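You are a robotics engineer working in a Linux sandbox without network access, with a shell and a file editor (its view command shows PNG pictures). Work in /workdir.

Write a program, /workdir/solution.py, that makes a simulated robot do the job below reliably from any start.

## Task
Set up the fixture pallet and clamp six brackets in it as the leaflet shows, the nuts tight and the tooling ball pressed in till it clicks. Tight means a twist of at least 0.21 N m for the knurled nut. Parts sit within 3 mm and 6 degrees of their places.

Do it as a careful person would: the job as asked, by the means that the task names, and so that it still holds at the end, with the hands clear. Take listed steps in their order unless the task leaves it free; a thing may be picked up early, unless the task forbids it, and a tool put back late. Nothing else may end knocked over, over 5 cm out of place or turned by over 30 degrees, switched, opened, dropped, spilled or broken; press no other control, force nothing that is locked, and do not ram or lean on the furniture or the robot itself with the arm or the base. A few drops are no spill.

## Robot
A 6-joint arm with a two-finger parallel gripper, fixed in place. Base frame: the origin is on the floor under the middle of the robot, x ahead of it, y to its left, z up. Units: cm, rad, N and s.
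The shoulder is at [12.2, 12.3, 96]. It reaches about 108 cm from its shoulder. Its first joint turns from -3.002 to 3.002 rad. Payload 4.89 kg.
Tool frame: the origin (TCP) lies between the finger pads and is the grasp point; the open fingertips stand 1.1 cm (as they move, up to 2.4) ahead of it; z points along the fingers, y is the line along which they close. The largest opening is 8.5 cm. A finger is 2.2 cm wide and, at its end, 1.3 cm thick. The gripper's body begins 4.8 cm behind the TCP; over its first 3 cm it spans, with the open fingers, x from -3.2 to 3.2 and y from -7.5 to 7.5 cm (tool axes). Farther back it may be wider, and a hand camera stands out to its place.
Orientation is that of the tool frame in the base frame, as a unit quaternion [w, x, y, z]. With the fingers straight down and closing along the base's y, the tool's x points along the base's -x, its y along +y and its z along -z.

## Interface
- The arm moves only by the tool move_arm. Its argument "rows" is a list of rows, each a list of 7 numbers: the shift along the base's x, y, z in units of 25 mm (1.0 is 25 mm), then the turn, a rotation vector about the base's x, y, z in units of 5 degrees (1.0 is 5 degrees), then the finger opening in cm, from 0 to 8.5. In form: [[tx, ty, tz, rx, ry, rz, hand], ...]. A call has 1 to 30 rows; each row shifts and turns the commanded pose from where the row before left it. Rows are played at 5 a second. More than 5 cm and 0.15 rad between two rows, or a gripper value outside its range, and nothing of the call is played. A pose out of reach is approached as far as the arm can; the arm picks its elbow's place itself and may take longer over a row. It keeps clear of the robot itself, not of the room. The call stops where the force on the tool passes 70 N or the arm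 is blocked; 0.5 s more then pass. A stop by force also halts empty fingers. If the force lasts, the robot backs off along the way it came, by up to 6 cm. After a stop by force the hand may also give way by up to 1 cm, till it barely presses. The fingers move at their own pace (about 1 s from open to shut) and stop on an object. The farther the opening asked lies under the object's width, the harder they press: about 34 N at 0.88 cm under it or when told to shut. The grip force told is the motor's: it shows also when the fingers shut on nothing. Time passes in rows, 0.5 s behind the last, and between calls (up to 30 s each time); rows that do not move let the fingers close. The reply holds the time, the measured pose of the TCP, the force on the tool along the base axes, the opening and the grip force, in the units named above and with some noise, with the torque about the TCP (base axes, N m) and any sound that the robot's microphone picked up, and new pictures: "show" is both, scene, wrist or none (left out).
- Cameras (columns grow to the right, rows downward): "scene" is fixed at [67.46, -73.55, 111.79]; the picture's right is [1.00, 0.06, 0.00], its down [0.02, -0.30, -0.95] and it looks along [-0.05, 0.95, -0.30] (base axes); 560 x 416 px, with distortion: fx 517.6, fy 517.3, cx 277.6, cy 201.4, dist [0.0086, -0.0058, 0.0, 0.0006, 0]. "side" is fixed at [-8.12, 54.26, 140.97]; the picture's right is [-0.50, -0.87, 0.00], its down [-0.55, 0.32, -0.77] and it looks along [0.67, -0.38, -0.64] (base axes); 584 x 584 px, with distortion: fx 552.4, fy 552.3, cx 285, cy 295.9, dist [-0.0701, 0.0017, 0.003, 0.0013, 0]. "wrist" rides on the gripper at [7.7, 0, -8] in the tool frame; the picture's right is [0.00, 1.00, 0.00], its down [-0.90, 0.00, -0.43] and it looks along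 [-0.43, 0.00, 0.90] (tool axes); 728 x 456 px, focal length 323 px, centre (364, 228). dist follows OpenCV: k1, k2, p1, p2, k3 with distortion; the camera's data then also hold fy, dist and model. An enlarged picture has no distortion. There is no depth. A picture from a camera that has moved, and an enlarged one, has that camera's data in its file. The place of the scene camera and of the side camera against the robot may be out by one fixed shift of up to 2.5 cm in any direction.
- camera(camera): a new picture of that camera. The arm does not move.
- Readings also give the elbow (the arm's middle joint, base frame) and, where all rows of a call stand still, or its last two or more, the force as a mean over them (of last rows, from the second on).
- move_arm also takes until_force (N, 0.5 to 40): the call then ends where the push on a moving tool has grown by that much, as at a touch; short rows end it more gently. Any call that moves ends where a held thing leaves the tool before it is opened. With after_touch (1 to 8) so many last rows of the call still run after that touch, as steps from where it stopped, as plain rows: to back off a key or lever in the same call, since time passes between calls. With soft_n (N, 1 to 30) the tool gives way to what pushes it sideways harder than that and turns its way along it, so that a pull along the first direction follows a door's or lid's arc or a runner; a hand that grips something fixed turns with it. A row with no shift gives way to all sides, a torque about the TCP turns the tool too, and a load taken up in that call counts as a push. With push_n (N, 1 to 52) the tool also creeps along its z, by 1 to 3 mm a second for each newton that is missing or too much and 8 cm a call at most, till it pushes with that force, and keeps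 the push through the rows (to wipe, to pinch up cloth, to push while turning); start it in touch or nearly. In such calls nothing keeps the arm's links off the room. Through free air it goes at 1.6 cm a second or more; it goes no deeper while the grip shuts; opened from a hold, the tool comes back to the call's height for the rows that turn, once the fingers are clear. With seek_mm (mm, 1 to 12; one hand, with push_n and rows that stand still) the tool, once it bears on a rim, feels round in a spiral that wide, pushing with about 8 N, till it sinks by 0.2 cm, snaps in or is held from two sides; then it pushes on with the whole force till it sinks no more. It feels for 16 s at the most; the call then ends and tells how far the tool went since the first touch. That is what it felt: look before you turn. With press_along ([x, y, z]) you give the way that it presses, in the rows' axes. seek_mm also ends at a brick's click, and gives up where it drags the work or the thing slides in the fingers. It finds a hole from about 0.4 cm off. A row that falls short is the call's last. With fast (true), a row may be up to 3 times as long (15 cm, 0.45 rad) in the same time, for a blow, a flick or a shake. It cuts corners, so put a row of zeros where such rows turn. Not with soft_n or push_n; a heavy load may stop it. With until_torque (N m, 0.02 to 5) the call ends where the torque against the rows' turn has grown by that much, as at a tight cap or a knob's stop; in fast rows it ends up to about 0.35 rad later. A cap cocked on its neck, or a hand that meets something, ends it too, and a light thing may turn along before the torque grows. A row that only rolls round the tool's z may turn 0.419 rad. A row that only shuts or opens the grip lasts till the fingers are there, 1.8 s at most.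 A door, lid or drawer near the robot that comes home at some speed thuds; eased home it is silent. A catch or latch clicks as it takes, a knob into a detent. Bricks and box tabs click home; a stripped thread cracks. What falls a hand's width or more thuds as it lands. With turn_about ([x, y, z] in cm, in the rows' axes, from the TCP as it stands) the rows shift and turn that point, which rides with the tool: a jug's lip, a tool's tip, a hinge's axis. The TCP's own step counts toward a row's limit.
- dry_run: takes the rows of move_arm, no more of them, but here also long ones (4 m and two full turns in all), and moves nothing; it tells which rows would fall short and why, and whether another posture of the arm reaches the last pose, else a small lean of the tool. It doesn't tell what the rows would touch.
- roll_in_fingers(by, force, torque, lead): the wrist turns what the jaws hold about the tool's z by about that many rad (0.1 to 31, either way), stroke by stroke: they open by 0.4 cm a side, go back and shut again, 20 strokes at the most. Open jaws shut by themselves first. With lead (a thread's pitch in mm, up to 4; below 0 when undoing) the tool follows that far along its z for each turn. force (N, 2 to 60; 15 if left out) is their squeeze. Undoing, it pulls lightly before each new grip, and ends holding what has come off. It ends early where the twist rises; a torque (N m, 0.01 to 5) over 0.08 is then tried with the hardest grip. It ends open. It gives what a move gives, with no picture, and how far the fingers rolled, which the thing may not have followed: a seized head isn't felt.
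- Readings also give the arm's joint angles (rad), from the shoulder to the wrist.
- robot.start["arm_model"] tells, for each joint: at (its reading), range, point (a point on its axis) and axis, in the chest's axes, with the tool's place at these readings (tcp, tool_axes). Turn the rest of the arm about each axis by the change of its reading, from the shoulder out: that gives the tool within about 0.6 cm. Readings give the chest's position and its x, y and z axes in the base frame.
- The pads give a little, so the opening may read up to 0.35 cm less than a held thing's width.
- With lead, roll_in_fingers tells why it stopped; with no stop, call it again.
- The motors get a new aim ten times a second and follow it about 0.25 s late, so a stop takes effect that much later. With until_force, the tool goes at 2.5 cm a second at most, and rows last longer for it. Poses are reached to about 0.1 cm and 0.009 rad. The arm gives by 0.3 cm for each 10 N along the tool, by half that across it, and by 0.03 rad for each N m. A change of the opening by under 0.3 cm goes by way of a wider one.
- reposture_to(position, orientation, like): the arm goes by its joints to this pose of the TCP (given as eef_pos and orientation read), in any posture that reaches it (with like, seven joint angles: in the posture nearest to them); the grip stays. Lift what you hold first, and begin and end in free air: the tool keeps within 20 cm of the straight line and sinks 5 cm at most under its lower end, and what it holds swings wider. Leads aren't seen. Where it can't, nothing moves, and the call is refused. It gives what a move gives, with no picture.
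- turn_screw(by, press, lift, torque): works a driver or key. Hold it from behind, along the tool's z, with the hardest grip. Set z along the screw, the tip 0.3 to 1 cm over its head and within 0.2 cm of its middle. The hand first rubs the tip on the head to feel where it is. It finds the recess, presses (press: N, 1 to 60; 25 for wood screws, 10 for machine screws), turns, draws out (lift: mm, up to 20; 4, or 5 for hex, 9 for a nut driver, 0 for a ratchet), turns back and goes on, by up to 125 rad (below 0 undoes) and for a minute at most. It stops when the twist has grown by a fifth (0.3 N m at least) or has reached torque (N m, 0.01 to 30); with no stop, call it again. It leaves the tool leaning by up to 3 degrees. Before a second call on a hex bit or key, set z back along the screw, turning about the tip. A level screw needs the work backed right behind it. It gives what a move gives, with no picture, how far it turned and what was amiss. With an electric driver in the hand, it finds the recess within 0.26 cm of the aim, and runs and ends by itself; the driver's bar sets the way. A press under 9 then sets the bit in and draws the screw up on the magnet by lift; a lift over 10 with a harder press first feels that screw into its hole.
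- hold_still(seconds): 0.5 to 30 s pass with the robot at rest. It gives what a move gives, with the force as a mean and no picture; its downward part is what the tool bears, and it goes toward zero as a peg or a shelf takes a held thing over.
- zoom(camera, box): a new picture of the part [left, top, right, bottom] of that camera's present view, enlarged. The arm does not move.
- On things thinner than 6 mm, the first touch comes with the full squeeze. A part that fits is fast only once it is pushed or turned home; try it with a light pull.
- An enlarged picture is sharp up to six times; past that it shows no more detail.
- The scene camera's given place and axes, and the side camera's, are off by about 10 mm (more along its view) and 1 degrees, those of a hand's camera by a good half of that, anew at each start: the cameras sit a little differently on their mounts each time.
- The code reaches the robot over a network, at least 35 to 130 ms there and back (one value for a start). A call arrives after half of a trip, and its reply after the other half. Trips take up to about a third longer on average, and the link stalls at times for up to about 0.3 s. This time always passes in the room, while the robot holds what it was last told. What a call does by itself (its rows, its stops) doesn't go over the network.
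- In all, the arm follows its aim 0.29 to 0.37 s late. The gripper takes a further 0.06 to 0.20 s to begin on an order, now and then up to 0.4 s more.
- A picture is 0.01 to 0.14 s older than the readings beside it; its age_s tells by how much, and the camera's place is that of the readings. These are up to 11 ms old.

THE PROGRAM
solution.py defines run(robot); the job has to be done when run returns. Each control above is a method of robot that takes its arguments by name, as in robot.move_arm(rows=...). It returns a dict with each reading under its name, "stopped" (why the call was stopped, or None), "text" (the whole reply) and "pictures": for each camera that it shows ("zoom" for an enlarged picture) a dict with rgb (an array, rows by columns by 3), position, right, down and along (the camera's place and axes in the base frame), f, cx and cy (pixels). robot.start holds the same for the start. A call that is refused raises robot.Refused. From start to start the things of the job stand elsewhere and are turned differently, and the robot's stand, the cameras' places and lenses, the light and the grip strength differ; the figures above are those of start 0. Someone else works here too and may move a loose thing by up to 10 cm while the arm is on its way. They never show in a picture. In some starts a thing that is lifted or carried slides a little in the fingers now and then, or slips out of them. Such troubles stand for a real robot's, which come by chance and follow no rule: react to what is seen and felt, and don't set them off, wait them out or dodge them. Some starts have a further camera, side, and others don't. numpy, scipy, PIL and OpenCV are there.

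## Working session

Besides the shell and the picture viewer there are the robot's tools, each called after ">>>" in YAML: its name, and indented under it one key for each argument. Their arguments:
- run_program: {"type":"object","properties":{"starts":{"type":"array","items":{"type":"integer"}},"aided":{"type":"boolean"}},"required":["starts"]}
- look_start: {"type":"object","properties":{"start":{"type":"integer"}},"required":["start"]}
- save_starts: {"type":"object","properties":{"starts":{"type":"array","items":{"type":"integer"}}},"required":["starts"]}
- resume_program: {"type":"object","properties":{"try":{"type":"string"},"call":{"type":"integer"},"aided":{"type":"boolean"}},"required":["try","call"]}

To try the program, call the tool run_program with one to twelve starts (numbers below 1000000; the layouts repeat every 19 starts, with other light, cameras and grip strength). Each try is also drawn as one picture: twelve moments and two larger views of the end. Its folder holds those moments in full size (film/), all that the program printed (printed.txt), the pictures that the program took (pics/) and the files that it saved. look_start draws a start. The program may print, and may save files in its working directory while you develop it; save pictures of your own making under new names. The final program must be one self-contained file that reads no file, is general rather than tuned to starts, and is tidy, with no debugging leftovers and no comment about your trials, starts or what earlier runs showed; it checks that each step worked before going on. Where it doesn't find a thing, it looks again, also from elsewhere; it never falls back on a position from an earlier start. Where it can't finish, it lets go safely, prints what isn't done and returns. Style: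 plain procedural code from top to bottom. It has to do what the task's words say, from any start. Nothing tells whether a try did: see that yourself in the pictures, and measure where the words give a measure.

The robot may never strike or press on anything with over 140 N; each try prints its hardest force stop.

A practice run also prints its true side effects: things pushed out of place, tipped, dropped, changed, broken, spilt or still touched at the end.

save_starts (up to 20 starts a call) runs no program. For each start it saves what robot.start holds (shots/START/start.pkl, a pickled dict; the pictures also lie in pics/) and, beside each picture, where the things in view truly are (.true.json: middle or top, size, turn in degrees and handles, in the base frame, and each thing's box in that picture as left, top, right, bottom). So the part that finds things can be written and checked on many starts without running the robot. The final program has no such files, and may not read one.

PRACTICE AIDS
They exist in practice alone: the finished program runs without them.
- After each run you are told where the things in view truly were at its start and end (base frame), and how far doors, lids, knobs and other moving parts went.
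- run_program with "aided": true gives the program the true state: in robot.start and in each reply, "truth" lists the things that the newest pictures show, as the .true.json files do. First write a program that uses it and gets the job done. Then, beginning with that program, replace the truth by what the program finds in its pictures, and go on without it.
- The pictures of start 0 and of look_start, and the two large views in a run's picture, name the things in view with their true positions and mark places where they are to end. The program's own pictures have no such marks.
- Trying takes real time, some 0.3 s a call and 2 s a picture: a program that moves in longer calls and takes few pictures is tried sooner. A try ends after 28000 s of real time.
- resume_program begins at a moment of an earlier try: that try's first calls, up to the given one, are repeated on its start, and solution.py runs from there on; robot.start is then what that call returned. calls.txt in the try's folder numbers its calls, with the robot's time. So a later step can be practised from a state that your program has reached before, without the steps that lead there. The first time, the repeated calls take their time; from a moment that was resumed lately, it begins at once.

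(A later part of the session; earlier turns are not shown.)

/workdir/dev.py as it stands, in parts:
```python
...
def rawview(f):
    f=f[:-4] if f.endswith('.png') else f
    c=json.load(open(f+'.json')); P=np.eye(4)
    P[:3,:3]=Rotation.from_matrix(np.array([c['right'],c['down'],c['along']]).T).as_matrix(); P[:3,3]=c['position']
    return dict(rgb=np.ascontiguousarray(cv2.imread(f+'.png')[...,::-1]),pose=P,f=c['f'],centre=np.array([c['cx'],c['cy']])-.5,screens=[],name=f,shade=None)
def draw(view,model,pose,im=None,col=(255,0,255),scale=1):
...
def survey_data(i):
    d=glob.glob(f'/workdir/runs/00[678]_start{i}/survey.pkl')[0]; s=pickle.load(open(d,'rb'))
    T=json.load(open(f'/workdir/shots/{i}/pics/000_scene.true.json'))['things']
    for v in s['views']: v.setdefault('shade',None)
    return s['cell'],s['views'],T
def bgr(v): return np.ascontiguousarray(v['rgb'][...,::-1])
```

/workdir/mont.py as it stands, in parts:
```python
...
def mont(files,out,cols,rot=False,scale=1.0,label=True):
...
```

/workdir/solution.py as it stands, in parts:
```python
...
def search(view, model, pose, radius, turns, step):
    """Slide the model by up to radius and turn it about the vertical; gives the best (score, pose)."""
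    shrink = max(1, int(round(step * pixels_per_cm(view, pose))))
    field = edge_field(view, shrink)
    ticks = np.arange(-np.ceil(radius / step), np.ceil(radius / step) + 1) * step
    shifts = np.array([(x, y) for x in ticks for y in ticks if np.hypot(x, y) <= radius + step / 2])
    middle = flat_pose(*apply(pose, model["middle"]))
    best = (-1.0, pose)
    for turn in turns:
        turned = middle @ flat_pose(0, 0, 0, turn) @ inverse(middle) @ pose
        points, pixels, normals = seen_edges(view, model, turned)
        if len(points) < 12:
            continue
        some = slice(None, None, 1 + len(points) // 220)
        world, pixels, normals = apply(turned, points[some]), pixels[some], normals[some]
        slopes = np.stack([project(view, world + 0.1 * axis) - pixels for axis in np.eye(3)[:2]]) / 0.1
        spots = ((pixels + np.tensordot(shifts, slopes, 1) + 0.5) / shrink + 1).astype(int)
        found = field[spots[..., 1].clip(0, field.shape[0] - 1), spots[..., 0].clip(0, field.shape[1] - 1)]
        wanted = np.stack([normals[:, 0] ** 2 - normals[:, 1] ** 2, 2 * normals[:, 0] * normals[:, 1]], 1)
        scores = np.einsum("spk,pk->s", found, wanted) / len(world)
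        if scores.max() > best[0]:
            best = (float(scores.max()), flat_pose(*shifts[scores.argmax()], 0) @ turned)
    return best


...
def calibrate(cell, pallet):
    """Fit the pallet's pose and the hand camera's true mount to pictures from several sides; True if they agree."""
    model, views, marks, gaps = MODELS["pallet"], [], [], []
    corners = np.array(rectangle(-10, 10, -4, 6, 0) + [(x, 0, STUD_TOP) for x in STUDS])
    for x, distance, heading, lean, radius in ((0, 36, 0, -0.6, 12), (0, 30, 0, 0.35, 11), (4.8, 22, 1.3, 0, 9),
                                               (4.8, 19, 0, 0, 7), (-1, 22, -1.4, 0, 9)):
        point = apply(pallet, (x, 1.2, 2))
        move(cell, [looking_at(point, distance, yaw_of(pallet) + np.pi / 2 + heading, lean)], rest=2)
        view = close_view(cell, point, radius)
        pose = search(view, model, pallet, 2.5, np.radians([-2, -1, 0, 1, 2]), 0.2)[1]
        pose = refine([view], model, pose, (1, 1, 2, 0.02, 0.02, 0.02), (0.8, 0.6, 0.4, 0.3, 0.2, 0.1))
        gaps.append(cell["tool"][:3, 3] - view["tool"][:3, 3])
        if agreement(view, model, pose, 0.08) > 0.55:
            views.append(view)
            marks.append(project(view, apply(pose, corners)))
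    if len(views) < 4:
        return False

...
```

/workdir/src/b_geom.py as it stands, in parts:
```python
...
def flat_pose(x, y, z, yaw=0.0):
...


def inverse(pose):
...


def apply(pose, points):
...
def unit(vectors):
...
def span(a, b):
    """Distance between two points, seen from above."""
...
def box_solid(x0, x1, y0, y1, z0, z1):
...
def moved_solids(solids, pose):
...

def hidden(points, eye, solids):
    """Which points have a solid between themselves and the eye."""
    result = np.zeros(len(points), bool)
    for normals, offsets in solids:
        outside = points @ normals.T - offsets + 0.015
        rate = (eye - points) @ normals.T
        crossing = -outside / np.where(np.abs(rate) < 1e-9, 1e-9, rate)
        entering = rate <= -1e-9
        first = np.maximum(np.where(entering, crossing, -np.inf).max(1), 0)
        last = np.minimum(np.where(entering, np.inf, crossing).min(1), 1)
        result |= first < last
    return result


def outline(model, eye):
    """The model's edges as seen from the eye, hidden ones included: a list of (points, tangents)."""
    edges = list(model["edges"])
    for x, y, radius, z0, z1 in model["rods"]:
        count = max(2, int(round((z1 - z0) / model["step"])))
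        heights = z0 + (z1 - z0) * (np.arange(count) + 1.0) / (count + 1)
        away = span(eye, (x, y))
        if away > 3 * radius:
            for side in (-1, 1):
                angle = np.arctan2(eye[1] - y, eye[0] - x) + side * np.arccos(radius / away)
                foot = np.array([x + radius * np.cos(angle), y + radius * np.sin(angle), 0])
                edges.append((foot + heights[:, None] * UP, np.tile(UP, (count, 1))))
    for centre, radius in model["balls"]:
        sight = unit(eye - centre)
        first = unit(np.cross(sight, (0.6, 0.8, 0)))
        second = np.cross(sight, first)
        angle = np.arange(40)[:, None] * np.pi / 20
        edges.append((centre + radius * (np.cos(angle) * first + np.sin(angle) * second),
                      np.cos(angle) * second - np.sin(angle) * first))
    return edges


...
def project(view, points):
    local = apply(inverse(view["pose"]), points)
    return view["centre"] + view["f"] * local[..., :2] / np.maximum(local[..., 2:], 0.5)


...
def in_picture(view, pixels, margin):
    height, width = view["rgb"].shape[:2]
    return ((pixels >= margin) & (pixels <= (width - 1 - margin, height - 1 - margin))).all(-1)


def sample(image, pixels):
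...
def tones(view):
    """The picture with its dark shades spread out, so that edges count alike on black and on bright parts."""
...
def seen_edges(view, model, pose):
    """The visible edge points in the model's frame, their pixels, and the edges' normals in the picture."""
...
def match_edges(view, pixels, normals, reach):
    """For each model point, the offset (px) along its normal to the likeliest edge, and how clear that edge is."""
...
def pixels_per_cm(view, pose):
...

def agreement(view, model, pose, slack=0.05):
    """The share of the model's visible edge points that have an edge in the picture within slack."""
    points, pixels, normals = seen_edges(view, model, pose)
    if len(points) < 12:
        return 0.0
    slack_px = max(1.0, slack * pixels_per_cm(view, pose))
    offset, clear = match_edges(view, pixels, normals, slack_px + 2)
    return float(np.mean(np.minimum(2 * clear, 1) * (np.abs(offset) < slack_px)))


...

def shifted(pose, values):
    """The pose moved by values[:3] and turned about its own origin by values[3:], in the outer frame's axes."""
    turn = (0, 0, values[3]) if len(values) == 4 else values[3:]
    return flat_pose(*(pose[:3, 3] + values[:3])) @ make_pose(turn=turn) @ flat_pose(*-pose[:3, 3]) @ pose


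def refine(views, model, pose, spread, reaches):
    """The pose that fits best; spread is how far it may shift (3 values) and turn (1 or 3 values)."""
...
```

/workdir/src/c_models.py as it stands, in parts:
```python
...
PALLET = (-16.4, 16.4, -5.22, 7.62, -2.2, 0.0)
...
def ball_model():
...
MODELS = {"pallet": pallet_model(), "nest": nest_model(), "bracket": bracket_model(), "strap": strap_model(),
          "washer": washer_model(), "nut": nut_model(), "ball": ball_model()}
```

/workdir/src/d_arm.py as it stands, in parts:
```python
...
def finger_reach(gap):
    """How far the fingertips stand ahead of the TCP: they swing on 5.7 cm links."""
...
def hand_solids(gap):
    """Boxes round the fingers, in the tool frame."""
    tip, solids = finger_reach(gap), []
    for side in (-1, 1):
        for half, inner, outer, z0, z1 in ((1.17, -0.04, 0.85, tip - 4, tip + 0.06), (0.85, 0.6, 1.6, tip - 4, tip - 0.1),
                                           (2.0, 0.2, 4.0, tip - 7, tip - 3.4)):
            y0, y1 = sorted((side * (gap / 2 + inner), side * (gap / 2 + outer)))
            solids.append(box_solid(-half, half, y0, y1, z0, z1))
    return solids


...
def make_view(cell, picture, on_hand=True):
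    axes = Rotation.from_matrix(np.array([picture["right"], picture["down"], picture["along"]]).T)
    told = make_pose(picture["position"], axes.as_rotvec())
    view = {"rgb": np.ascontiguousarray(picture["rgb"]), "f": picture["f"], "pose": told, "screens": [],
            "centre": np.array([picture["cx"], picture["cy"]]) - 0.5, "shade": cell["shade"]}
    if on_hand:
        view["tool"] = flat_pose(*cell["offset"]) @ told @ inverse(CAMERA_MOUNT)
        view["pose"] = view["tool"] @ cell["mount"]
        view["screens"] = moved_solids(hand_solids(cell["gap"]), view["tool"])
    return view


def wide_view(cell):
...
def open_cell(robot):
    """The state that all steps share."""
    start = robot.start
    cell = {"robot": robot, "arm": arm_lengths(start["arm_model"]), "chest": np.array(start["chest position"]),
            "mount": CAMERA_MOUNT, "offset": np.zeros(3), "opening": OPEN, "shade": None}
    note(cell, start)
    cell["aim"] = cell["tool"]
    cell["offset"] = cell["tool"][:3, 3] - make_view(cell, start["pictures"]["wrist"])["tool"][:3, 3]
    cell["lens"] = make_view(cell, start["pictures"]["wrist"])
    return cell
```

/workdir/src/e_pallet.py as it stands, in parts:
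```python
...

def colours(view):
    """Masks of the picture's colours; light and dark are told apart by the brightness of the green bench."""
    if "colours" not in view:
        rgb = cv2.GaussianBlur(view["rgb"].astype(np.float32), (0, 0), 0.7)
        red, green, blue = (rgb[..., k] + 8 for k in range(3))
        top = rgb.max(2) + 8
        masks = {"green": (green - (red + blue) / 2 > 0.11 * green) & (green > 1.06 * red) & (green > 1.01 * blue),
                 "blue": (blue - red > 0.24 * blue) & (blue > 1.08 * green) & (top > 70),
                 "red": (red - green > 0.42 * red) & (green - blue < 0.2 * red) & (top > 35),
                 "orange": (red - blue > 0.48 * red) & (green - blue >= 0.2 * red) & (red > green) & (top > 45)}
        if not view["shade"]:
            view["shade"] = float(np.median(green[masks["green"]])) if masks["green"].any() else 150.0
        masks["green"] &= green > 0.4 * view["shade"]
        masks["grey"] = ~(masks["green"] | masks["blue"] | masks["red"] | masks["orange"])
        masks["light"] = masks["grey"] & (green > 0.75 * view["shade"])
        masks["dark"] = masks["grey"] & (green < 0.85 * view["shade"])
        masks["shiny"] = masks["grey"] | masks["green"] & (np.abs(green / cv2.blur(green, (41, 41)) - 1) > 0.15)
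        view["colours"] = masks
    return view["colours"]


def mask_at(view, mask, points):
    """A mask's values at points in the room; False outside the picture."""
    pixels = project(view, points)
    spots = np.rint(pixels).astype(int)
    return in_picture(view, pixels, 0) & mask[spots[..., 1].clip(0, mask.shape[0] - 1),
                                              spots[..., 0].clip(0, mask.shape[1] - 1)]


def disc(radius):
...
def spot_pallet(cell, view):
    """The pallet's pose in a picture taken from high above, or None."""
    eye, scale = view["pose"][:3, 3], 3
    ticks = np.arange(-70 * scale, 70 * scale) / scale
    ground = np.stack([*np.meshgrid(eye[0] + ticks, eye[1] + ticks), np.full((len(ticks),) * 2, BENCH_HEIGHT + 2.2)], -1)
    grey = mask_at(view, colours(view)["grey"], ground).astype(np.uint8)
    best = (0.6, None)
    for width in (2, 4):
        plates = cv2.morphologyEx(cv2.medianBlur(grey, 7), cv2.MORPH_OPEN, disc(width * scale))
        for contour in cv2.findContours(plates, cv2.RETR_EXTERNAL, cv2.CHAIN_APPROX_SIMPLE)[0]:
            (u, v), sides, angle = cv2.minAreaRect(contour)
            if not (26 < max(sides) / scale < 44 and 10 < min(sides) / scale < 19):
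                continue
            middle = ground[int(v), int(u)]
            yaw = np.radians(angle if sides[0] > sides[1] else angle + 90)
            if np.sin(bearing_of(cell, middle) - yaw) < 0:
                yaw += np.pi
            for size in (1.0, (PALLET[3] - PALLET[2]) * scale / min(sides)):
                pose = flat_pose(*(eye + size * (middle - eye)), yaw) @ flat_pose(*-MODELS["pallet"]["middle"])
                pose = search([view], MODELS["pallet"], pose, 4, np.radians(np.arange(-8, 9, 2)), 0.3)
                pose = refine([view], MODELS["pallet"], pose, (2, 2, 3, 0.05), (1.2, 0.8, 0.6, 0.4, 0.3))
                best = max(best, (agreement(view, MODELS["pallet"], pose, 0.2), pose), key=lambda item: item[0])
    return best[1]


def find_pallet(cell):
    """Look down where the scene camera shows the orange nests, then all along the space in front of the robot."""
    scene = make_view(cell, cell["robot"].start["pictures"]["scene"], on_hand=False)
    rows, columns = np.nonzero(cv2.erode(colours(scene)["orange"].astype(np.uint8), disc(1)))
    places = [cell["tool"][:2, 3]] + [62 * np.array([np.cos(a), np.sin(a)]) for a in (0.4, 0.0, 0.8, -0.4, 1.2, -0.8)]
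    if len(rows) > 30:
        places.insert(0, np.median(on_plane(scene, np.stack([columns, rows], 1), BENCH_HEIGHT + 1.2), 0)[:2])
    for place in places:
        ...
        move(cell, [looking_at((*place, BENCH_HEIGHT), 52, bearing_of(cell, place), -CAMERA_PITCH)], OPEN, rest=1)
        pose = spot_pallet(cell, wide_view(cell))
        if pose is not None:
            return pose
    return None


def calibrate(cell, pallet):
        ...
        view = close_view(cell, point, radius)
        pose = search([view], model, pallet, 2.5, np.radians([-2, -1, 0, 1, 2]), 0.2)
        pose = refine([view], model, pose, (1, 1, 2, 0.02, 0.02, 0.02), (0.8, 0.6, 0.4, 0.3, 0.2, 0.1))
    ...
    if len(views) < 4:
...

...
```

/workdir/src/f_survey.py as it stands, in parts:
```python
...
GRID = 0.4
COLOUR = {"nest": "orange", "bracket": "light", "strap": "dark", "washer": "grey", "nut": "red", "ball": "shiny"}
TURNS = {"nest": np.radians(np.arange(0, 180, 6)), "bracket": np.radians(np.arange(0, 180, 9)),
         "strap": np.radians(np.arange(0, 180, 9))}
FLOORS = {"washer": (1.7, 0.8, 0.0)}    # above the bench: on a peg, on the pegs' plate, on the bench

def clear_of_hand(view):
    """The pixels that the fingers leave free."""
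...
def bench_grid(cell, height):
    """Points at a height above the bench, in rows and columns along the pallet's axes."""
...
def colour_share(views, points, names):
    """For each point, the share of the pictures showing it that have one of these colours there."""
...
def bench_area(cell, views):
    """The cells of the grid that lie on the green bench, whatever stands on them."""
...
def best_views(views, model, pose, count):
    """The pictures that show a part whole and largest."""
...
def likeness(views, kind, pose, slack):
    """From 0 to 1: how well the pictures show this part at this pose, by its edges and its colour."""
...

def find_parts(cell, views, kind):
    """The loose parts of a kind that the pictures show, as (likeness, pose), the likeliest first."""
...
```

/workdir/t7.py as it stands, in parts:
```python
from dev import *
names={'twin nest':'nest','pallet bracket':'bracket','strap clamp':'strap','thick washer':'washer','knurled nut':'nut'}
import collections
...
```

```bash
cd /workdir && python3 - <<'E'
s=open('src/b_geom.py').read()
a=s.index('def hidden('); b=s.index('def outline(')
s=s[:a]+'''def hidden(points, eye, solids):
    """Which points have a solid between themselves and the eye."""
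    result = np.zeros(len(points), bool)
    for normals, offsets in solids:
        outside = normals @ points.T - (offsets - 0.015)[:, None]
        rate = (normals @ eye - offsets + 0.015)[:, None] - outside + 1e-9
        crossing = -outside / rate
        first = np.where(rate < 0, crossing, 0).max(0, initial=0)
        result |= first < np.where(rate < 0, 1, crossing).min(0, initial=1)
    return result


'''+s[b:]
s=s.replace('''    local = apply(inverse(view["pose"]), points)
    return''','''    local = (points - view["pose"][:3, 3]) @ view["pose"][:3, :3]
    return''')
s=s.replace('''    return ((pixels >= margin) & (pixels <= (width - 1 - margin, height - 1 - margin))).all(-1)''','''    u, v = pixels[..., 0], pixels[..., 1]
    return (u >= margin) & (v >= margin) & (u <= width - 1 - margin) & (v <= height - 1 - margin)''')
a=s.index('def agreement('); b=s.index('def shifted(')
s=s[:a]+'''def double_angle(normals):
    return np.stack([normals[:, 0] ** 2 - normals[:, 1] ** 2, 2 * normals[:, 0] * normals[:, 1]], 1)


def edge_field(view, shrink):
    """Edge directions as double-angle vectors, at 1 / shrink of the picture's size."""
    if ("field", shrink) not in view:
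        small = cv2.resize(tones(view), None, fx=1 / shrink, fy=1 / shrink, interpolation=cv2.INTER_AREA)
        gx, gy = cv2.Sobel(small, -1, 1, 0) / 8, cv2.Sobel(small, -1, 0, 1) / 8
        xx, yy, xy = (cv2.transform(product, np.ones((1, 3))) for product in (gx * gx, gy * gy, gx * gy))
        view["field", shrink] = np.dstack([xx - yy, 2 * xy]) / (xx + yy + 40)[..., None]
    return view["field", shrink]


def agreement(view, model, pose, slack=0.05):
    """The share of the model's visible edge points that have an edge of the right direction within slack."""
    points, pixels, normals = seen_edges(view, model, pose)
    if len(points) < 12:
        return 0.0
    slack_px = max(1.0, slack * pixels_per_cm(view, pose))
    offset, clear = match_edges(view, pixels, normals, slack_px + 2)
    found = sample(edge_field(view, 1), pixels + offset[:, None] * normals)
    parallel = np.sum(unit(found) * double_angle(normals), 1) > 0.5
    return float(np.mean(np.minimum(2 * clear, 1) * (np.abs(offset) < slack_px) * parallel))


def search(views, model, pose, radius, turns, step):
    """Slide the model by up to radius and turn it about the vertical; gives the pose that suits the edges best."""
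    ticks = np.arange(-np.ceil(radius / step), np.ceil(radius / step) + 1) * step
    shifts = np.stack(np.meshgrid(ticks, ticks), -1).reshape(-1, 2)
    shifts = shifts[np.hypot(*shifts.T) <= radius + step / 2]
    steps = np.c_[shifts, np.ones(len(shifts))].astype(np.float32)
    middle = flat_pose(*apply(pose, model["middle"]))
    best = (-np.inf, pose)
    for turn in turns:
        turned, scores = middle @ flat_pose(0, 0, 0, turn) @ inverse(middle) @ pose, np.zeros(len(shifts))
        for view in views:
            points, pixels, normals = seen_edges(view, model, turned)
            if len(points) < 12:
                continue
            shrink, some = max(1, int(round(step * pixels_per_cm(view, pose)))), slice(None, None, 1 + len(points) // 200)
            world, pixels = apply(turned, points[some]), pixels[some]
            terms = [10 * (project(view, world + 0.1 * axis) - pixels) for axis in np.eye(3)[:2]] + [pixels + (1 - shrink) / 2]
            spots = steps @ (np.reshape(terms, (3, -1)) / shrink).astype(np.float32)
            found = cv2.remap(edge_field(view, shrink), spots.reshape(len(shifts), -1, 2), None, cv2.INTER_NEAREST)
            scores += found.reshape(len(shifts), -1) @ double_angle(normals[some]).ravel().astype(np.float32) / len(world)
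        if scores.max() > best[0]:
            best = (scores.max(), flat_pose(*shifts[scores.argmax()], 0) @ turned)
    return best[1]


'''+s[b:]
open('src/b_geom.py','w').write(s)
s=open('src/f_survey.py').read()
a=s.index('def find_parts(')
s=s[:a]+'''def fit_near(views, kind, place):
    """The part of a kind that suits the pictures best near a place: (likeness, pose)."""
    model, best = MODELS[kind], (0.0, None)
    pose = flat_pose(*(place - model["middle"]))
    chosen = best_views(views, model, pose, 1 if kind in FLOORS else 2)
    if not chosen:
        return best
    pose = search(chosen, model, pose, 3.2, TURNS.get(kind, [0]), 0.3 if kind in TURNS else 0.15)
    sight = apply(pose, model["middle"]) - chosen[0]["pose"][:3, 3]
    chosen = best_views(views, model, pose, 3) or chosen
    for floor in FLOORS.get(kind, (0.0,)):
        trial = flat_pose(*(sight * floor / sight[2])) @ pose
        trial = refine(chosen, model, trial, (0.5, 0.5, 0.3, 0.1 if kind in TURNS else 1e-4), (0.5, 0.3, 0.2))
        best = max(best, (likeness(chosen, kind, trial, 0.12), trial), key=lambda item: item[0])
    return best


def find_parts(cell, views, wanted):
    """The loose parts that the pictures show: for each kind a list of poses, the likeliest first."""
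    foot = bench_grid(cell, 0)
    x, y = np.moveaxis(apply(inverse(cell["pallet"]), foot)[..., :2], -1, 0)
    pallet = (np.abs(x) < PALLET[1]) & (y > PALLET[2]) & (y < PALLET[3])
    ground = np.maximum(colour_share(views, foot, ["green", "blue"]), pallet)
    prior = (cv2.dilate(bench_area(cell, views), disc(3)) > 0) * ~pallet * (0.15 + cv2.GaussianBlur(ground, (0, 0), 3 / GRID))
    parts = {}
    for kind, count in wanted.items():
        points = bench_grid(cell, MODELS[kind]["middle"][2])
        share = cv2.GaussianBlur(colour_share(views, points, [COLOUR[kind]]), (0, 0), 0.5 / GRID)
        merit, found = np.where(share > 0.5, share * prior, 0), []
        for _ in range(40):
            if merit.max() < 0.2 or sum(score > SURE for score, _ in found) >= count:
                break
            place = points.reshape(-1, 3)[merit.argmax()]
            merit[np.hypot(*np.moveaxis(points - place, -1, 0)[:2]) < 2.6] = 0
            score, pose = fit_near(views, kind, place)
            if score > LIKELY and all(span(pose[:3, 3], other[:3, 3]) > 2.0 for _, other in found):
                found.append((score, pose))
            if score > SURE:
                covered = (np.abs(apply(inverse(pose), foot)[..., :2]) < np.array(SIZE[kind][:2]) / 2 + 0.8).all(-1)
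                merit[covered] = prior[covered] = 0
        parts[kind] = sorted(found, key=lambda item: -item[0])
    return parts


'''
s=s.replace('FLOORS = {"washer": (1.7, 0.8, 0.0)}','SURE, LIKELY = 0.58, 0.35\nFLOORS = {"washer": (1.7, 0.8, 0.0)}')
open('src/f_survey.py','w').write(s)
s=open('src/c_models.py').read()
s=s.replace('''"ball": ball_model()}
''','''"ball": ball_model()}
SIZE = {"nest": (8.4, 7.8, 3.4), "bracket": (2.4, 6.6, 3.6), "strap": (7.6, 2.76, 1.2), "washer": (2.4, 2.4, 0.6),
        "nut": (3.0, 3.0, 1.8), "ball": (1.6, 1.6, 4.3)}
''')
open('src/c_models.py','w').write(s)
E
cat > t9.py <<'E'
from dev import *
import time,sys
names={'twin nest':'nest','pallet bracket':'bracket','strap clamp':'strap','thick washer':'washer','knurled nut':'nut'}
N=[0]; _f=fit_near
import dev
def cnt(*a): N[0]+=1; return _f(*a)
dev.fit_near=cnt
for i in map(int,sys.argv[1:]):
    cell,V,T=survey_data(i); P=cell['pallet']; out=[]; t0=time.time(); N[0]=0
    A=find_parts(cell,V,dict(nest=3,nut=3,strap=3,bracket=6,washer=3,ball=1))
    for k,F in A.items():
        tt=[t for t in T if names[t['name']]==k]
        s=''
        for sc,p in F[:(6 if k=='bracket' else 1 if k=='ball' else 3)+2]:
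            d=min([span(p[:3,3],t['centre']) for t in tt]+[99])
            s+=' %2.0f'%(100*sc)+('' if d<.5 or k=='nut' else '(%.0f,%.0f)'%tuple(apply(inverse(P),p[:3,3])[:2]))
        miss=[tuple(apply(inverse(P),t['centre'])[:2].round().astype(int).tolist()) for t in tt if min([span(p[:3,3],t['centre']) for _,p in F]+[99])>.5]
        out.append('%s%s%s'%(k[:3],s,' MISS %s'%miss if miss else ''))
    print(i,' | '.join(out),N[0],'%.0fs'%(time.time()-t0),flush=True)
E
cat > both.sh <<'E'
#!/bin/bash
export OMP_NUM_THREADS=1
timeout 500 python3 $1 0 1 2 3 4 5 6 7 8 > o1.txt 2>&1 & timeout 500 python3 $1 9 10 11 12 13 14 15 16 17 18 > o2.txt 2>&1; wait; cat o1.txt o2.txt
E
chmod +x both.sh; ./both.sh t9.py
```

```text
0 nes 87 84 35(-13,19) MISS [(-14, 20)] | nut 97 96 95 | str 88 83 80 40(-50,17) 36(-48,0) | bra 79 79 78 77 77 71 37(-21,32) | was 85 77 53(5,6) 38(17,30) 37(-38,27) MISS [(28, 8)] | bal 64(34,18) 86 17s
1 nes 86 42(-10,17) 37(15,22) MISS [(-11, 18), (17, 23)] | nut 95 93 93 | str 91 87 86 | bra 82 82 74 71 63 61 49(22,38) | was 82 68 56(5,6) 44(-61,17) 40(28,22) MISS [(28, 8)] | bal 69(27,14) 48(3,34) 40(22,36) 101 17s
2 nes 84 80 57 38(-14,21) | nut 95 92 90 | str 90 85 79 49(-52,15) 38(-50,26) | bra 80 77 74 71 70 57 45(23,37) 38(17,35) | was 83 75 50(5,6) 36(28,22) MISS [(27, 8)] | bal 53(15,17) 46(4,34) 41(24,34) 140 24s
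3 nes 92 90 52 | nut 95 94 87 | str 94 93 78 35(-48,0) | bra 82 80 77 76 69 44(-26,35) 38(-23,33) MISS [(-17, 24)] | was 81 75 44(-62,17) 43(5,6) 40(28,23) MISS [(28, 8)] | bal 73(37,19) 108 19s
4 nes 84 83 55 35(-13,20) | nut 95 87 82 | str 92 84 84 35(-48,0) | bra 85 78 74 73 72 72 | was 84 67 52(5,6) 42(-62,18) 41(27,23) MISS [(28, 8)] | bal 40(8,35) 38(1,35) 37(-25,42) 116 17s
5 nes 83 81 58(-13,16) MISS [(-13, 17)] | nut 97 95 94 | str 90 87 78 | bra 83 76 74 68 67(18,37) 60 37(-19,33) MISS [(-18, 5)] | was 84 72 49(5,6) 41(28,22) 37(-61,18) MISS [(27, 8)] | bal 45(7,35) 44(-1,34) 38(20,36) 113 16s
6 nes 46 40(15,21) 39(2,19) MISS [(2, 20), (15, 21)] | nut 94 93 91 | str 89 86 69 39(-48,0) | bra 76 74 71 69 64 50 42(-29,33) 38(10,34) | was 82 73 39(6,34) 39(28,22) 38(5,6) MISS [(28, 8)] | bal 65(37,10) 42(3,33) 37(-31,41) 141 24s
7 nes 83 76 45 | nut 96 81 77 | str 89 83 77 | bra 79 75 72 69 60 58 40(-30,29) 37(9,29) | was 72 57 56(5,6) 42(28,22) 41(9,28) MISS [(27, 7)] | bal 47(36,13) 46(-5,29) 39(-49,2) 117 17s
8 nes 45(15,11) 45(-21,23) 44 MISS [(-20, 24), (15, 12)] | nut 95 84 79 | str 83 81 61 43(25,53) 41(-43,50) | bra 74 74 74 74 63 51(-33,25) 45(-1,35) 41(15,34) MISS [(-32, 23)] | was 84 66 50(5,6) 48(-61,17) 42(-44,10) MISS [(27, 8)] | bal 51(21,29) 45(20,33) 151 21s
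9 nes 44(-24,23) 40(8,15) 36(-6,17) MISS [(-23, 24), (-6, 16), (9, 15)] | nut 96 87 85 | str 87 85 71 | bra 83 73 70 62 60 56 50(-18,36) 49(21,40) | was 83 63 47(-61,17) 44(5,6) 38(28,22) MISS [(27, 8)] | bal 64(31,14) 44(2,35) 43(21,40) 125 23s
10 nes 84 40(11,16) 40 MISS [(11, 16)] | nut 97 97 93 | str 83 80 79 40(-48,0) | bra 80 79 77 76 75 60(19,39) 38(17,35) MISS [(-21, -9)] | was 80 69 55(5,6) 44(-24,27) 40(28,23) MISS [(28, 8)] | bal 56(32,15) 44(-0,35) 41(-23,28) 122 20s
11 nes 83 48(0,18) 45(18,24) 38(-3,19) MISS [(0, 19), (17, 25)] | nut 98 97 96 | str 95 89 76 35(-48,0) | bra 83 79 78 77 77 71 43(22,39) 42(-18,37) | was 75 67 52(5,6) 43(22,35) 40(28,23) MISS [(28, 8)] | bal 74(24,-1) 48(3,37) 37(-36,-7) 127 20s
12 nes 90 44(0,15) 41(-11,16) MISS [(-12, 17), (0, 15)] | nut 96 94 92 | str 80 77 72 | bra 80 75 71 69 69 60 39(17,38) | was 84 67 51(5,6) 38(-59,18) MISS [(28, 8)] | bal 68(36,-0) 36(18,39) 35(-48,-2) 88 16s
13 nes 57 43(10,20) 38(-12,12) MISS [(-11, 12), (11, 21)] | nut 87 86 83 | str 80 79 64 | bra 81 80 80 74 70 64 50(27,34) 41(22,32) | was 82 66 50(5,6) MISS [(27, 8)] | bal 56(34,25) 44(8,32) 42(5,6) 115 17s
14 nes 74 58 36(2,21) MISS [(3, 22)] | nut 94 94 84 | str 88 76 68 | bra 82 75 71 64 62 49(23,35) MISS [(-14, 25)] | was 67 67 46(-61,17) 40(28,22) 39(-16,34) MISS [(27, 8)] | bal 43(24,33) 37(24,44) 144 21s
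15 nes 47(-0,22) 47 46(15,18) MISS [(-1, 23), (15, 19)] | nut 96 94 88 | str 84 78 72 38(-48,0) | bra 78 71 65 65 63 62 36(17,35) | was 80 63 40(27,22) 35(5,6) MISS [(27, 8)] | bal 56(36,13) 41(13,36) 36(8,35) 121 19s
16 nes 72 46(18,17) 36(-10,21) MISS [(-11, 21), (18, 18)] | nut 80 76 73 | str 91 76 72 | bra 72 69 67 67 64 59 50(22,34) | was 83 68 49(5,6) 44(-23,23) MISS [(28, 8)] | bal 56(38,13) 45(3,33) 42(11,33) 118 19s
17 nes 80 50(-13,22) 38(11,15) MISS [(-12, 22), (12, 15)] | nut 95 83 MISS [(34, 0)] | str 90 80 53(-6,36) 46(-52,15) 45(15,33) MISS [(34, -7)] | bra 79 77 74 72 71 71 44(19,31) 38(-20,38) | was 85 65 40(-22,36) 37(-17,-7) 36(28,22) MISS [(28, 8)] | bal 51(-23,31) 42(2,33) 37(21,31) 169 23s
18 nes 85 47(-12,19) 44(0,15) MISS [(-13, 20), (0, 15)] | nut 96 95 56 | str 95 89 79 | bra 78 75 72 72 65 64 38(-18,35) | was 86 73 48(5,6) 39(28,23) MISS [(27, 8)] | bal 76(30,-0) 42(0,35) 94 16s
```

```bash
cd /workdir && cat > t11.py <<'E'
from dev import *
import sys
ims=[]
for i in map(int,sys.argv[1:]):
    cell,V,T=survey_data(i)
    foot=bench_grid(cell,0)
    g=colour_share(V,foot,['green','blue']); s=colour_share(V,bench_grid(cell,2.0),['shiny'])*colour_share(V,bench_grid(cell,3.6),['shiny'])
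    n=sum(mask_at(v,clear_of_hand(v),foot).astype(float) for v in V)
    a=np.dstack([g*0,g*255,(1-g)*(n>0)*120]).astype(np.uint8); b=np.dstack([s*255]*3).astype(np.uint8); b[...,0]=np.maximum(b[...,0],n*20)
    ims+= [a[::-1].copy(),b[::-1].copy()]
mont.mont(ims,'m.png',2,scale=2)
E
python3 t11.py 4 5 14 17
```

```text
(no output)
```

View /workdir/m.png

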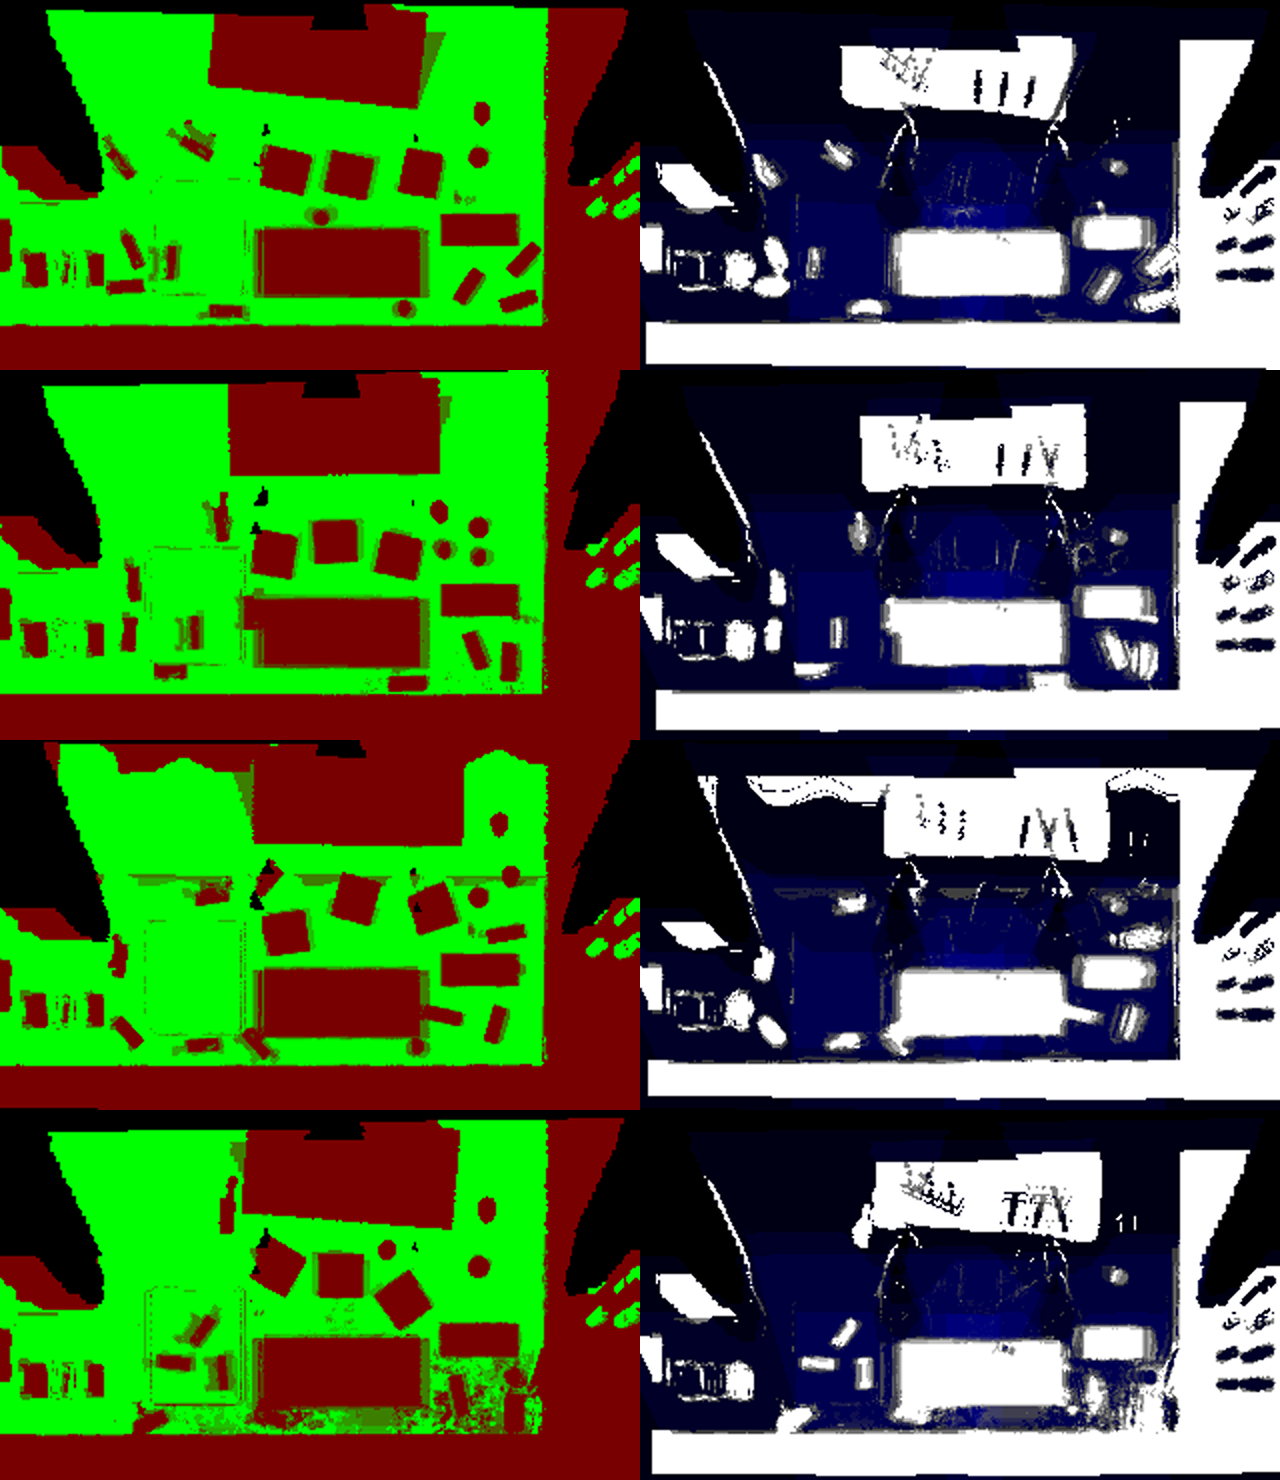

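```bash
cd /workdir && cat > t8.py <<'E'
from dev import *
ims=[]
for i,k in ((17,4),(17,3),(14,3),(5,3)):
    cell,V,T=survey_data(i); ims.append(bgr(V[k])[::-1,::-1].copy())
mont.mont(ims,'m.png',2)
for i in range(19):
    cell,V,T=survey_data(i); o=[]
    for v in V[3:]:
        foot=bench_grid(cell,0); px=project(v,foot[20:110,60:260]); 
    v=V[5]; c=colours(v); g=v['rgb'][c['green']].astype(float); 
    print(i,np.median(g,0),np.percentile((g[:,1]-(g[:,0]+g[:,2])/2)/(g[:,1]+8),[5,50,95]).round(2),np.percentile((g[:,1]-(g[:,0]+g[:,2])/2),[5,50,95]).round(0),'floor',np.median(v['rgb'][20:60,50:300].reshape(-1,3),0))
E
python3 t8.py
```

```text
0 [128. 157. 132.] [0.13 0.17 0.19] [18. 27. 32.] floor [147. 151. 142.]
1 [149. 182. 162.] [0.12 0.14 0.16] [18. 26. 30.] floor [168. 174. 172.]
2 [136. 167. 148.] [0.12 0.14 0.16] [18. 24. 28.] floor [158. 163. 160.]
3 [135. 169. 150.] [0.12 0.15 0.17] [19. 26. 29.] floor [154. 163. 160.]
4 [120. 146. 122.] [0.14 0.16 0.19] [16. 25. 28.] floor [146. 150. 141.]
5 [145. 178. 156.] [0.12 0.14 0.16] [20. 26. 30.] floor [169. 176. 171.]
6 [146. 174. 149.] [0.12 0.14 0.17] [19. 26. 29.] floor [183. 185. 176.]
7 [133. 158. 132.] [0.12 0.16 0.18] [18. 26. 30.] floor [163. 163. 154.]
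8 [128. 157. 136.] [0.13 0.15 0.17] [17. 24. 28.] floor [153. 159. 154.]
9 [113. 143. 127.] [0.13 0.15 0.18] [16. 22. 26.] floor [126. 134. 134.]
10 [117. 144. 122.] [0.12 0.16 0.18] [14. 24. 26.] floor [145. 148. 142.]
11 [147. 179. 164.] [0.11 0.13 0.15] [18. 24. 28.] floor [146. 153. 155.]
12 [125. 151. 121.] [0.15 0.18 0.2 ] [18. 28. 32.] floor [145. 147. 132.]
13 [135. 171. 152.] [0.13 0.15 0.17] [18. 26. 30.] floor [149. 161. 160.]
14 [113. 141. 122.] [0.13 0.16 0.18] [16. 24. 27.] floor [137. 145. 140.]
15 [127. 162. 143.] [0.13 0.16 0.18] [18. 26. 29.] floor [152. 162. 162.]
16 [126. 159. 141.] [0.13 0.15 0.17] [18. 25. 28.] floor [144. 154. 152.]
17 [142. 155. 123.] [0.12 0.14 0.16] [17. 22. 25.] floor [169. 155. 138.]
18 [150. 174. 144.] [0.12 0.15 0.17] [18. 26. 30.] floor [180. 176. 162.]
```

View /workdir/m.png

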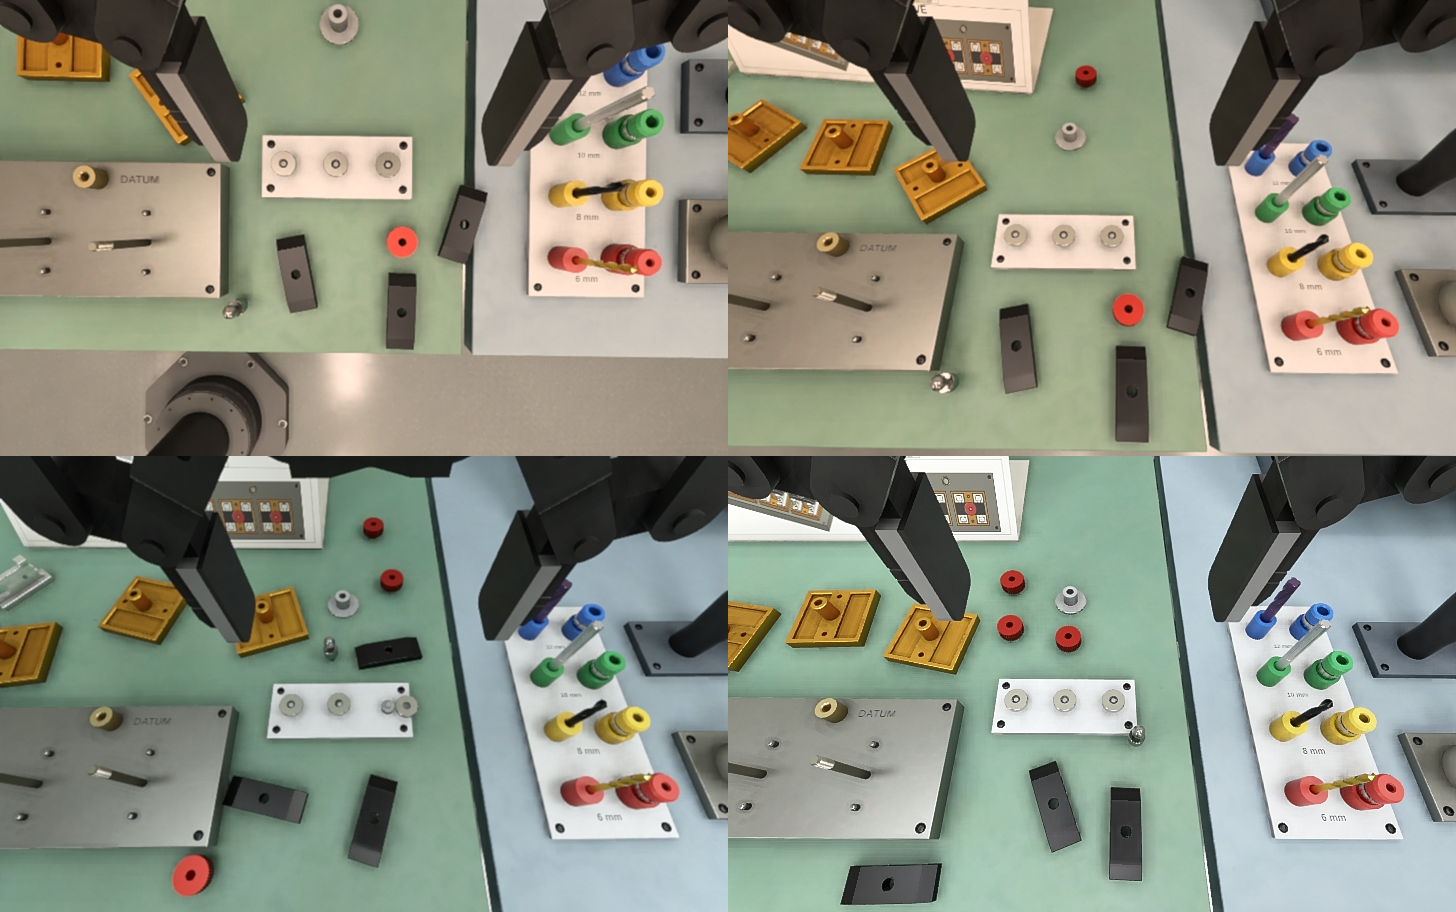

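```bash
cd /workdir && python3 - <<'E'
s=open('src/e_pallet.py').read()
a=s.index('def colours('); b=s.index('def mask_at(')
s=s[:a]+'''def balance(picture):
    """The gains that give the green bench in a picture its usual colour and brightness."""
    rgb = cv2.blur(picture, (5, 5)).reshape(-1, 3)[::7].astype(float)
    greenness = 1 - (rgb[:, 0] + rgb[:, 2] + 16) / (2 * rgb[:, 1] + 16)
    bench = rgb[(greenness > 0.09) & (greenness < 0.25) & (rgb[:, 1] > 70) & (rgb[:, 1] >= rgb.max(1))]
    return np.array([128, 157, 136]) / np.median(bench, 0) if len(bench) > 500 else np.ones(3)


def colours(view):
    """Masks of the picture's colours."""
    if "colours" not in view:
        gains = balance(view["rgb"]) if view["gains"] is None else view["gains"]
        rgb = cv2.GaussianBlur((view["rgb"] * gains).astype(np.float32), (0, 0), 0.7)
        red, green, blue = (rgb[..., k] + 8 for k in range(3))
        masks = {"green": (green > 1.08 * red) & (green > 1.04 * blue) & (green > 0.55 * (red + blue)) & (green > 65),
                 "blue": (red < 0.88 * blue) & (green < 1.02 * blue) & (blue > 85),
                 "red": (green < 0.58 * red) & (green - blue < 0.2 * red) & (red > 35),
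                 "orange": (blue < 0.52 * red) & (green - blue >= 0.2 * red) & (red > green) & (red > 45)}
        masks["grey"] = ~(masks["green"] | masks["blue"] | masks["red"] | masks["orange"])
        masks["light"] = masks["grey"] & (green > 122)
        masks["dark"] = masks["grey"] & (green < 140)
        even = cv2.morphologyEx(green, cv2.MORPH_GRADIENT, disc(1)) < 0.11 * green
        masks["bare"] = (masks["green"] | masks["blue"]) & even
        masks["shiny"] = ~(masks["bare"] | masks["red"] | masks["orange"])
        view["colours"] = masks
    return view["colours"]


'''+s[b:]
s=s.replace('''        pose = spot_pallet(cell, wide_view(cell))
        if pose is not None:
''','''        view = wide_view(cell)
        pose = spot_pallet(cell, view)
        if pose is not None:
            cell["gains"] = balance(view["rgb"])
''')
s=s.replace('search([view], MODELS["pallet"], pose, 4, np.radians(np.arange(-8, 9, 2)), 0.3)','search([view], MODELS["pallet"], pose, 4, np.radians(np.arange(-8, 9, 2)), 0.3)[1]')
s=s.replace('np.radians([-2, -1, 0, 1, 2]), 0.2)','np.radians([-2, -1, 0, 1, 2]), 0.2)[1]')
open('src/e_pallet.py','w').write(s)
s=open('src/d_arm.py').read()
s=s.replace('"shade": cell["shade"]','"gains": cell["gains"]').replace('"shade": None','"gains": None')
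s=s.replace('''    tip, solids = finger_reach(gap), []
''','''    tip, solids = finger_reach(gap), [box_solid(-3.9, 3.9, -4.5, 4.5, -12, -4.3)]
''')
open('src/d_arm.py','w').write(s)
s=open('dev.py').read()
s=s.replace("for v in s['views']: v.setdefault('shade',None)","g=balance(s['views'][2]['rgb'])\n    for v in s['views']: v['gains']=g; v['screens']=moved_solids(hand_solids(8.5),v['tool'])").replace("shade=None","gains=None")
open('dev.py','w').write(s)
s=open('src/b_geom.py').read()
s=s.replace('''gives the pose that suits the edges best."""''','''gives the best (score, pose)."""''')
s=s.replace('''        if scores.max() > best[0]:
            best = (scores.max(), flat_pose(*shifts[scores.argmax()], 0) @ turned)
    return best[1]''','''        if scores.max() / len(views) > best[0]:
            best = (scores.max() / len(views), flat_pose(*shifts[scores.argmax()], 0) @ turned)
    return best''')
open('src/b_geom.py','w').write(s)
s=open('src/f_survey.py').read()
a=s.index('def fit_near(')
s=s[:a]+'''def fit_near(views, kind, place):
    """The part of a kind that suits the pictures best near a place: (likeness, pose)."""
    model = MODELS[kind]
    pose = flat_pose(*(place - model["middle"]))
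    chosen = best_views(views, model, pose, 2 if kind in TURNS else 3)
    if not chosen:
        return 0.0, pose
    score, pose = search(chosen, model, pose, *((3.0, TURNS[kind], 0.3) if kind in TURNS else (1.6, [0], 0.12)))
    if score < 0.22:
        return 0.0, pose
    chosen = best_views(views, model, pose, 3) or chosen
    pose = refine(chosen, model, pose, (0.5, 0.5, 0.3, 0.1 if kind in TURNS else 1e-4), (0.5, 0.3, 0.2))
    return likeness(chosen, kind, pose, 0.12), pose


def find_parts(cell, views, wanted):
    """The loose parts that the pictures show: for each kind a list of (likeness, pose), the likeliest first."""
    foot = bench_grid(cell, 0)
    x, y = np.moveaxis(apply(inverse(cell["pallet"]), foot)[..., :2], -1, 0)
    room = (bench_area(cell, views) > 0) & ((np.abs(x) > PALLET[1]) | (y < PALLET[2]) | (y > PALLET[3]))
    things = room & (colour_share(views, foot, ["green", "blue"]) < 0.3)
    bulky = cv2.morphologyEx(things.astype(np.uint8), cv2.MORPH_OPEN, disc(int(5.5 / GRID)), borderValue=0)
    prior = cv2.dilate(room.astype(np.uint8), disc(2)) * (1 - cv2.dilate(bulky, disc(2)))
    prior = prior * (1.3 - cv2.GaussianBlur(things.astype(np.float32), (0, 0), 2 / GRID))
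    parts = {}
    for kind, count in wanted.items():
        found, size = [], np.array(SIZE[kind][:2])
        for floor in FLOORS.get(kind, (0.0,)):
            points = bench_grid(cell, floor + MODELS[kind]["middle"][2])
            share = cv2.GaussianBlur(colour_share(views, points, [COLOUR[kind]]), (0, 0), 0.25 * size.min() / GRID)
            merit = (share > 0.5) * share * (share if kind == "nest" else prior)
            while merit.max() > 0 and sum(score > SURE for score, _ in found) < count:
                place = points.reshape(-1, 3)[merit.argmax()]
                merit[np.hypot(*np.moveaxis(points - place, -1, 0)[:2]) < (2.6 if kind in TURNS else 1.5)] = 0
                score, pose = fit_near(views, kind, place)
                rivals = [item for item in found if span(pose[:3, 3], item[1][:3, 3]) < 0.8 * size.min()]
                if score > max([LIKELY] + [item[0] for item in rivals]):
                    found = [item for item in found if all(item is not rival for rival in rivals)] + [(score, pose)]
                if score > SURE:
                    covered = (np.abs(apply(inverse(pose), foot)[..., :2]) < size / 2 + 0.5).all(-1)
                    merit[covered] = prior[covered] = 0
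        parts[kind] = sorted(found, key=lambda item: -item[0])
    return parts


'''
open('src/f_survey.py','w').write(s)
E
./both.sh t9.py
```

```text
0 nes 91 88 84 | nut 97 96 95 | str 89 83 79 | bra 79 79 78 77 73(16,35) 70 40(15,31) 37(-21,32) MISS [(-23, 8)] | was 85 79 76 52(5,6) 39(-60,16) | bal 69(34,18) 46(-36,-13) 404 22s
1 nes 93 80 73 | nut 95 93 | str 91 87 86 | bra 83 82 78 74 71 69 41(-60,24) | was 83 79 68 55(5,6) 42(-43,20) | bal 69(27,14) 427 23s
2 nes 91 79 74 | nut 95 92 90 | str 90 83 81 | bra 80 77 74 71 70 MISS [(-21, 23)] | was 83 77 74 52(5,6) | bal 53(15,17) 44(5,6) 39(-40,9) 631 31s
3 nes 93 90 MISS [(32, 37)] | nut 95 94 87 | str 94 93 78 43(-67,-12) 38(-65,-15) | bra 84 82 77 76 66 36(-62,-14) MISS [(-17, 24)] | was 81 81 74 50(5,6) 39(-60,16) | bal 72(37,19) 418 26s
4 nes 83 80 78 | nut 87 82 | str 92 84 84 | bra 85 78 77 73 72 68 | was 84 77 61 53(5,6) 42(-42,18) | bal 60(24,13) 376 22s
5 nes 86 81 73 | nut 97 94 94 | str 90 86 78 | bra 83 76 74 68 64 57 | was 84 81 73 50(5,6) 39(-60,16) | bal 73(35,4) 39(5,6) 502 30s
6 nes 90 76 74 | nut 94 93 91 | str 90 86 69 39(-48,0) | bra 76 73 71 70 64 64 42(-29,33) 36(-62,-14) | was 85 82 74 53(5,6) 40(-7,32) | bal 64(37,10) 516 28s
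7 nes 77 76 64 | nut 96 81 78 | str 89 83 77 | bra 81 75 72 65 58 43 36(-60,20) | was 73 65 56 55(5,6) 43(-60,17) | bal 49(36,13) 40(-49,2) 39(22,7) 1103 41s
8 nes 84 75 MISS [(-20, 24)] | nut 90 84 | str 83 81 67 | bra 78 74 74 74 63 62 41(-63,-14) | was 84 76 69 46(-60,16) 43(5,6) | bal 39(27,22) 38(5,6) 37(28,7) 599 26s
9 nes 81 75 45 | nut 87 85 MISS [(26, 28)] | str 87 85 68 | bra 83 70 70 62 61 53 | was 83 78 69 42(5,6) 41(-60,16) | bal 61(31,14) 452 29s
10 nes 81 80 79 | nut 97 93 | str 83 80 79 40(-48,0) | bra 80 78 77 76 75 67 | was 79 72 67 57(5,6) 42(-61,23) | bal 56(32,15) 44(-32,-8) 42(5,6) 530 22s
11 nes 85 83 MISS [(17, 25)] | nut 98 97 MISS [(33, 28)] | str 95 89 82 40(-36,-15) | bra 78 78 71 68 68 50 35(-63,-14) | was 76 73 68 52(5,6) 46(-38,22) | bal 75(24,-1) 454 28s
12 nes 90 62 59 | nut 96 96 94 | str 80 77 72 | bra 75 69 65 65 60 36(-62,-14) 36(-59,17) MISS [(-21, 30)] | was 85 70 68 53(5,6) | bal 68(36,-0) 403 23s
13 nes 85 83 81 | nut 87 85 79 | str 80 79 58 | bra 81 80 80 75 70 67 | was 88 87 66 50(5,6) 38(-31,20) | bal 56(34,25) 48(-43,8) 42(5,6) 718 31s
14 nes 90 74 71(18,19) MISS [(18, 20)] | nut 84 | str 88 76 65 | bra 82 75 71 62 59 35(-63,-14) MISS [(-14, 25)] | was 74 69 67 53(5,6) 42(-60,16) | bal 60(26,14) 44(5,6) 620 30s
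15 nes 87 81 81 | nut 86 MISS [(33, 32)] | str 84 78 72 38(-48,0) | bra 79 78 76 69 65 59 | was 84 80 64 55(5,6) 50(-25,24) | bal 56(36,13) 41(5,6) 39(-40,2) 603 28s
16 nes 82 76 64 | nut 90 78 73 | str 91 76 72 | bra 73 70 67 64 64 59 35(-12,31) | was 82 75 68 52(-43,14) 49(5,6) | bal 57(38,13) 42(5,6) 38(-46,21) 639 28s
17 nes 86 84 82 | nut 90 82 | str 90 87 80 | bra 77 74 72 71 70 37(-62,-14) MISS [(-23, 32)] | was 85 81 64 45(5,6) 39(-60,16) | bal 62(18,-6) 376 27s
18 nes 86 85 84 | nut 96 92 61 | str 95 89 75 | bra 79 75 73 72 60 59 37(21,8) | was 88 87 74 53(5,6) 38(-61,23) | bal 76(30,-0) 398 24s
```

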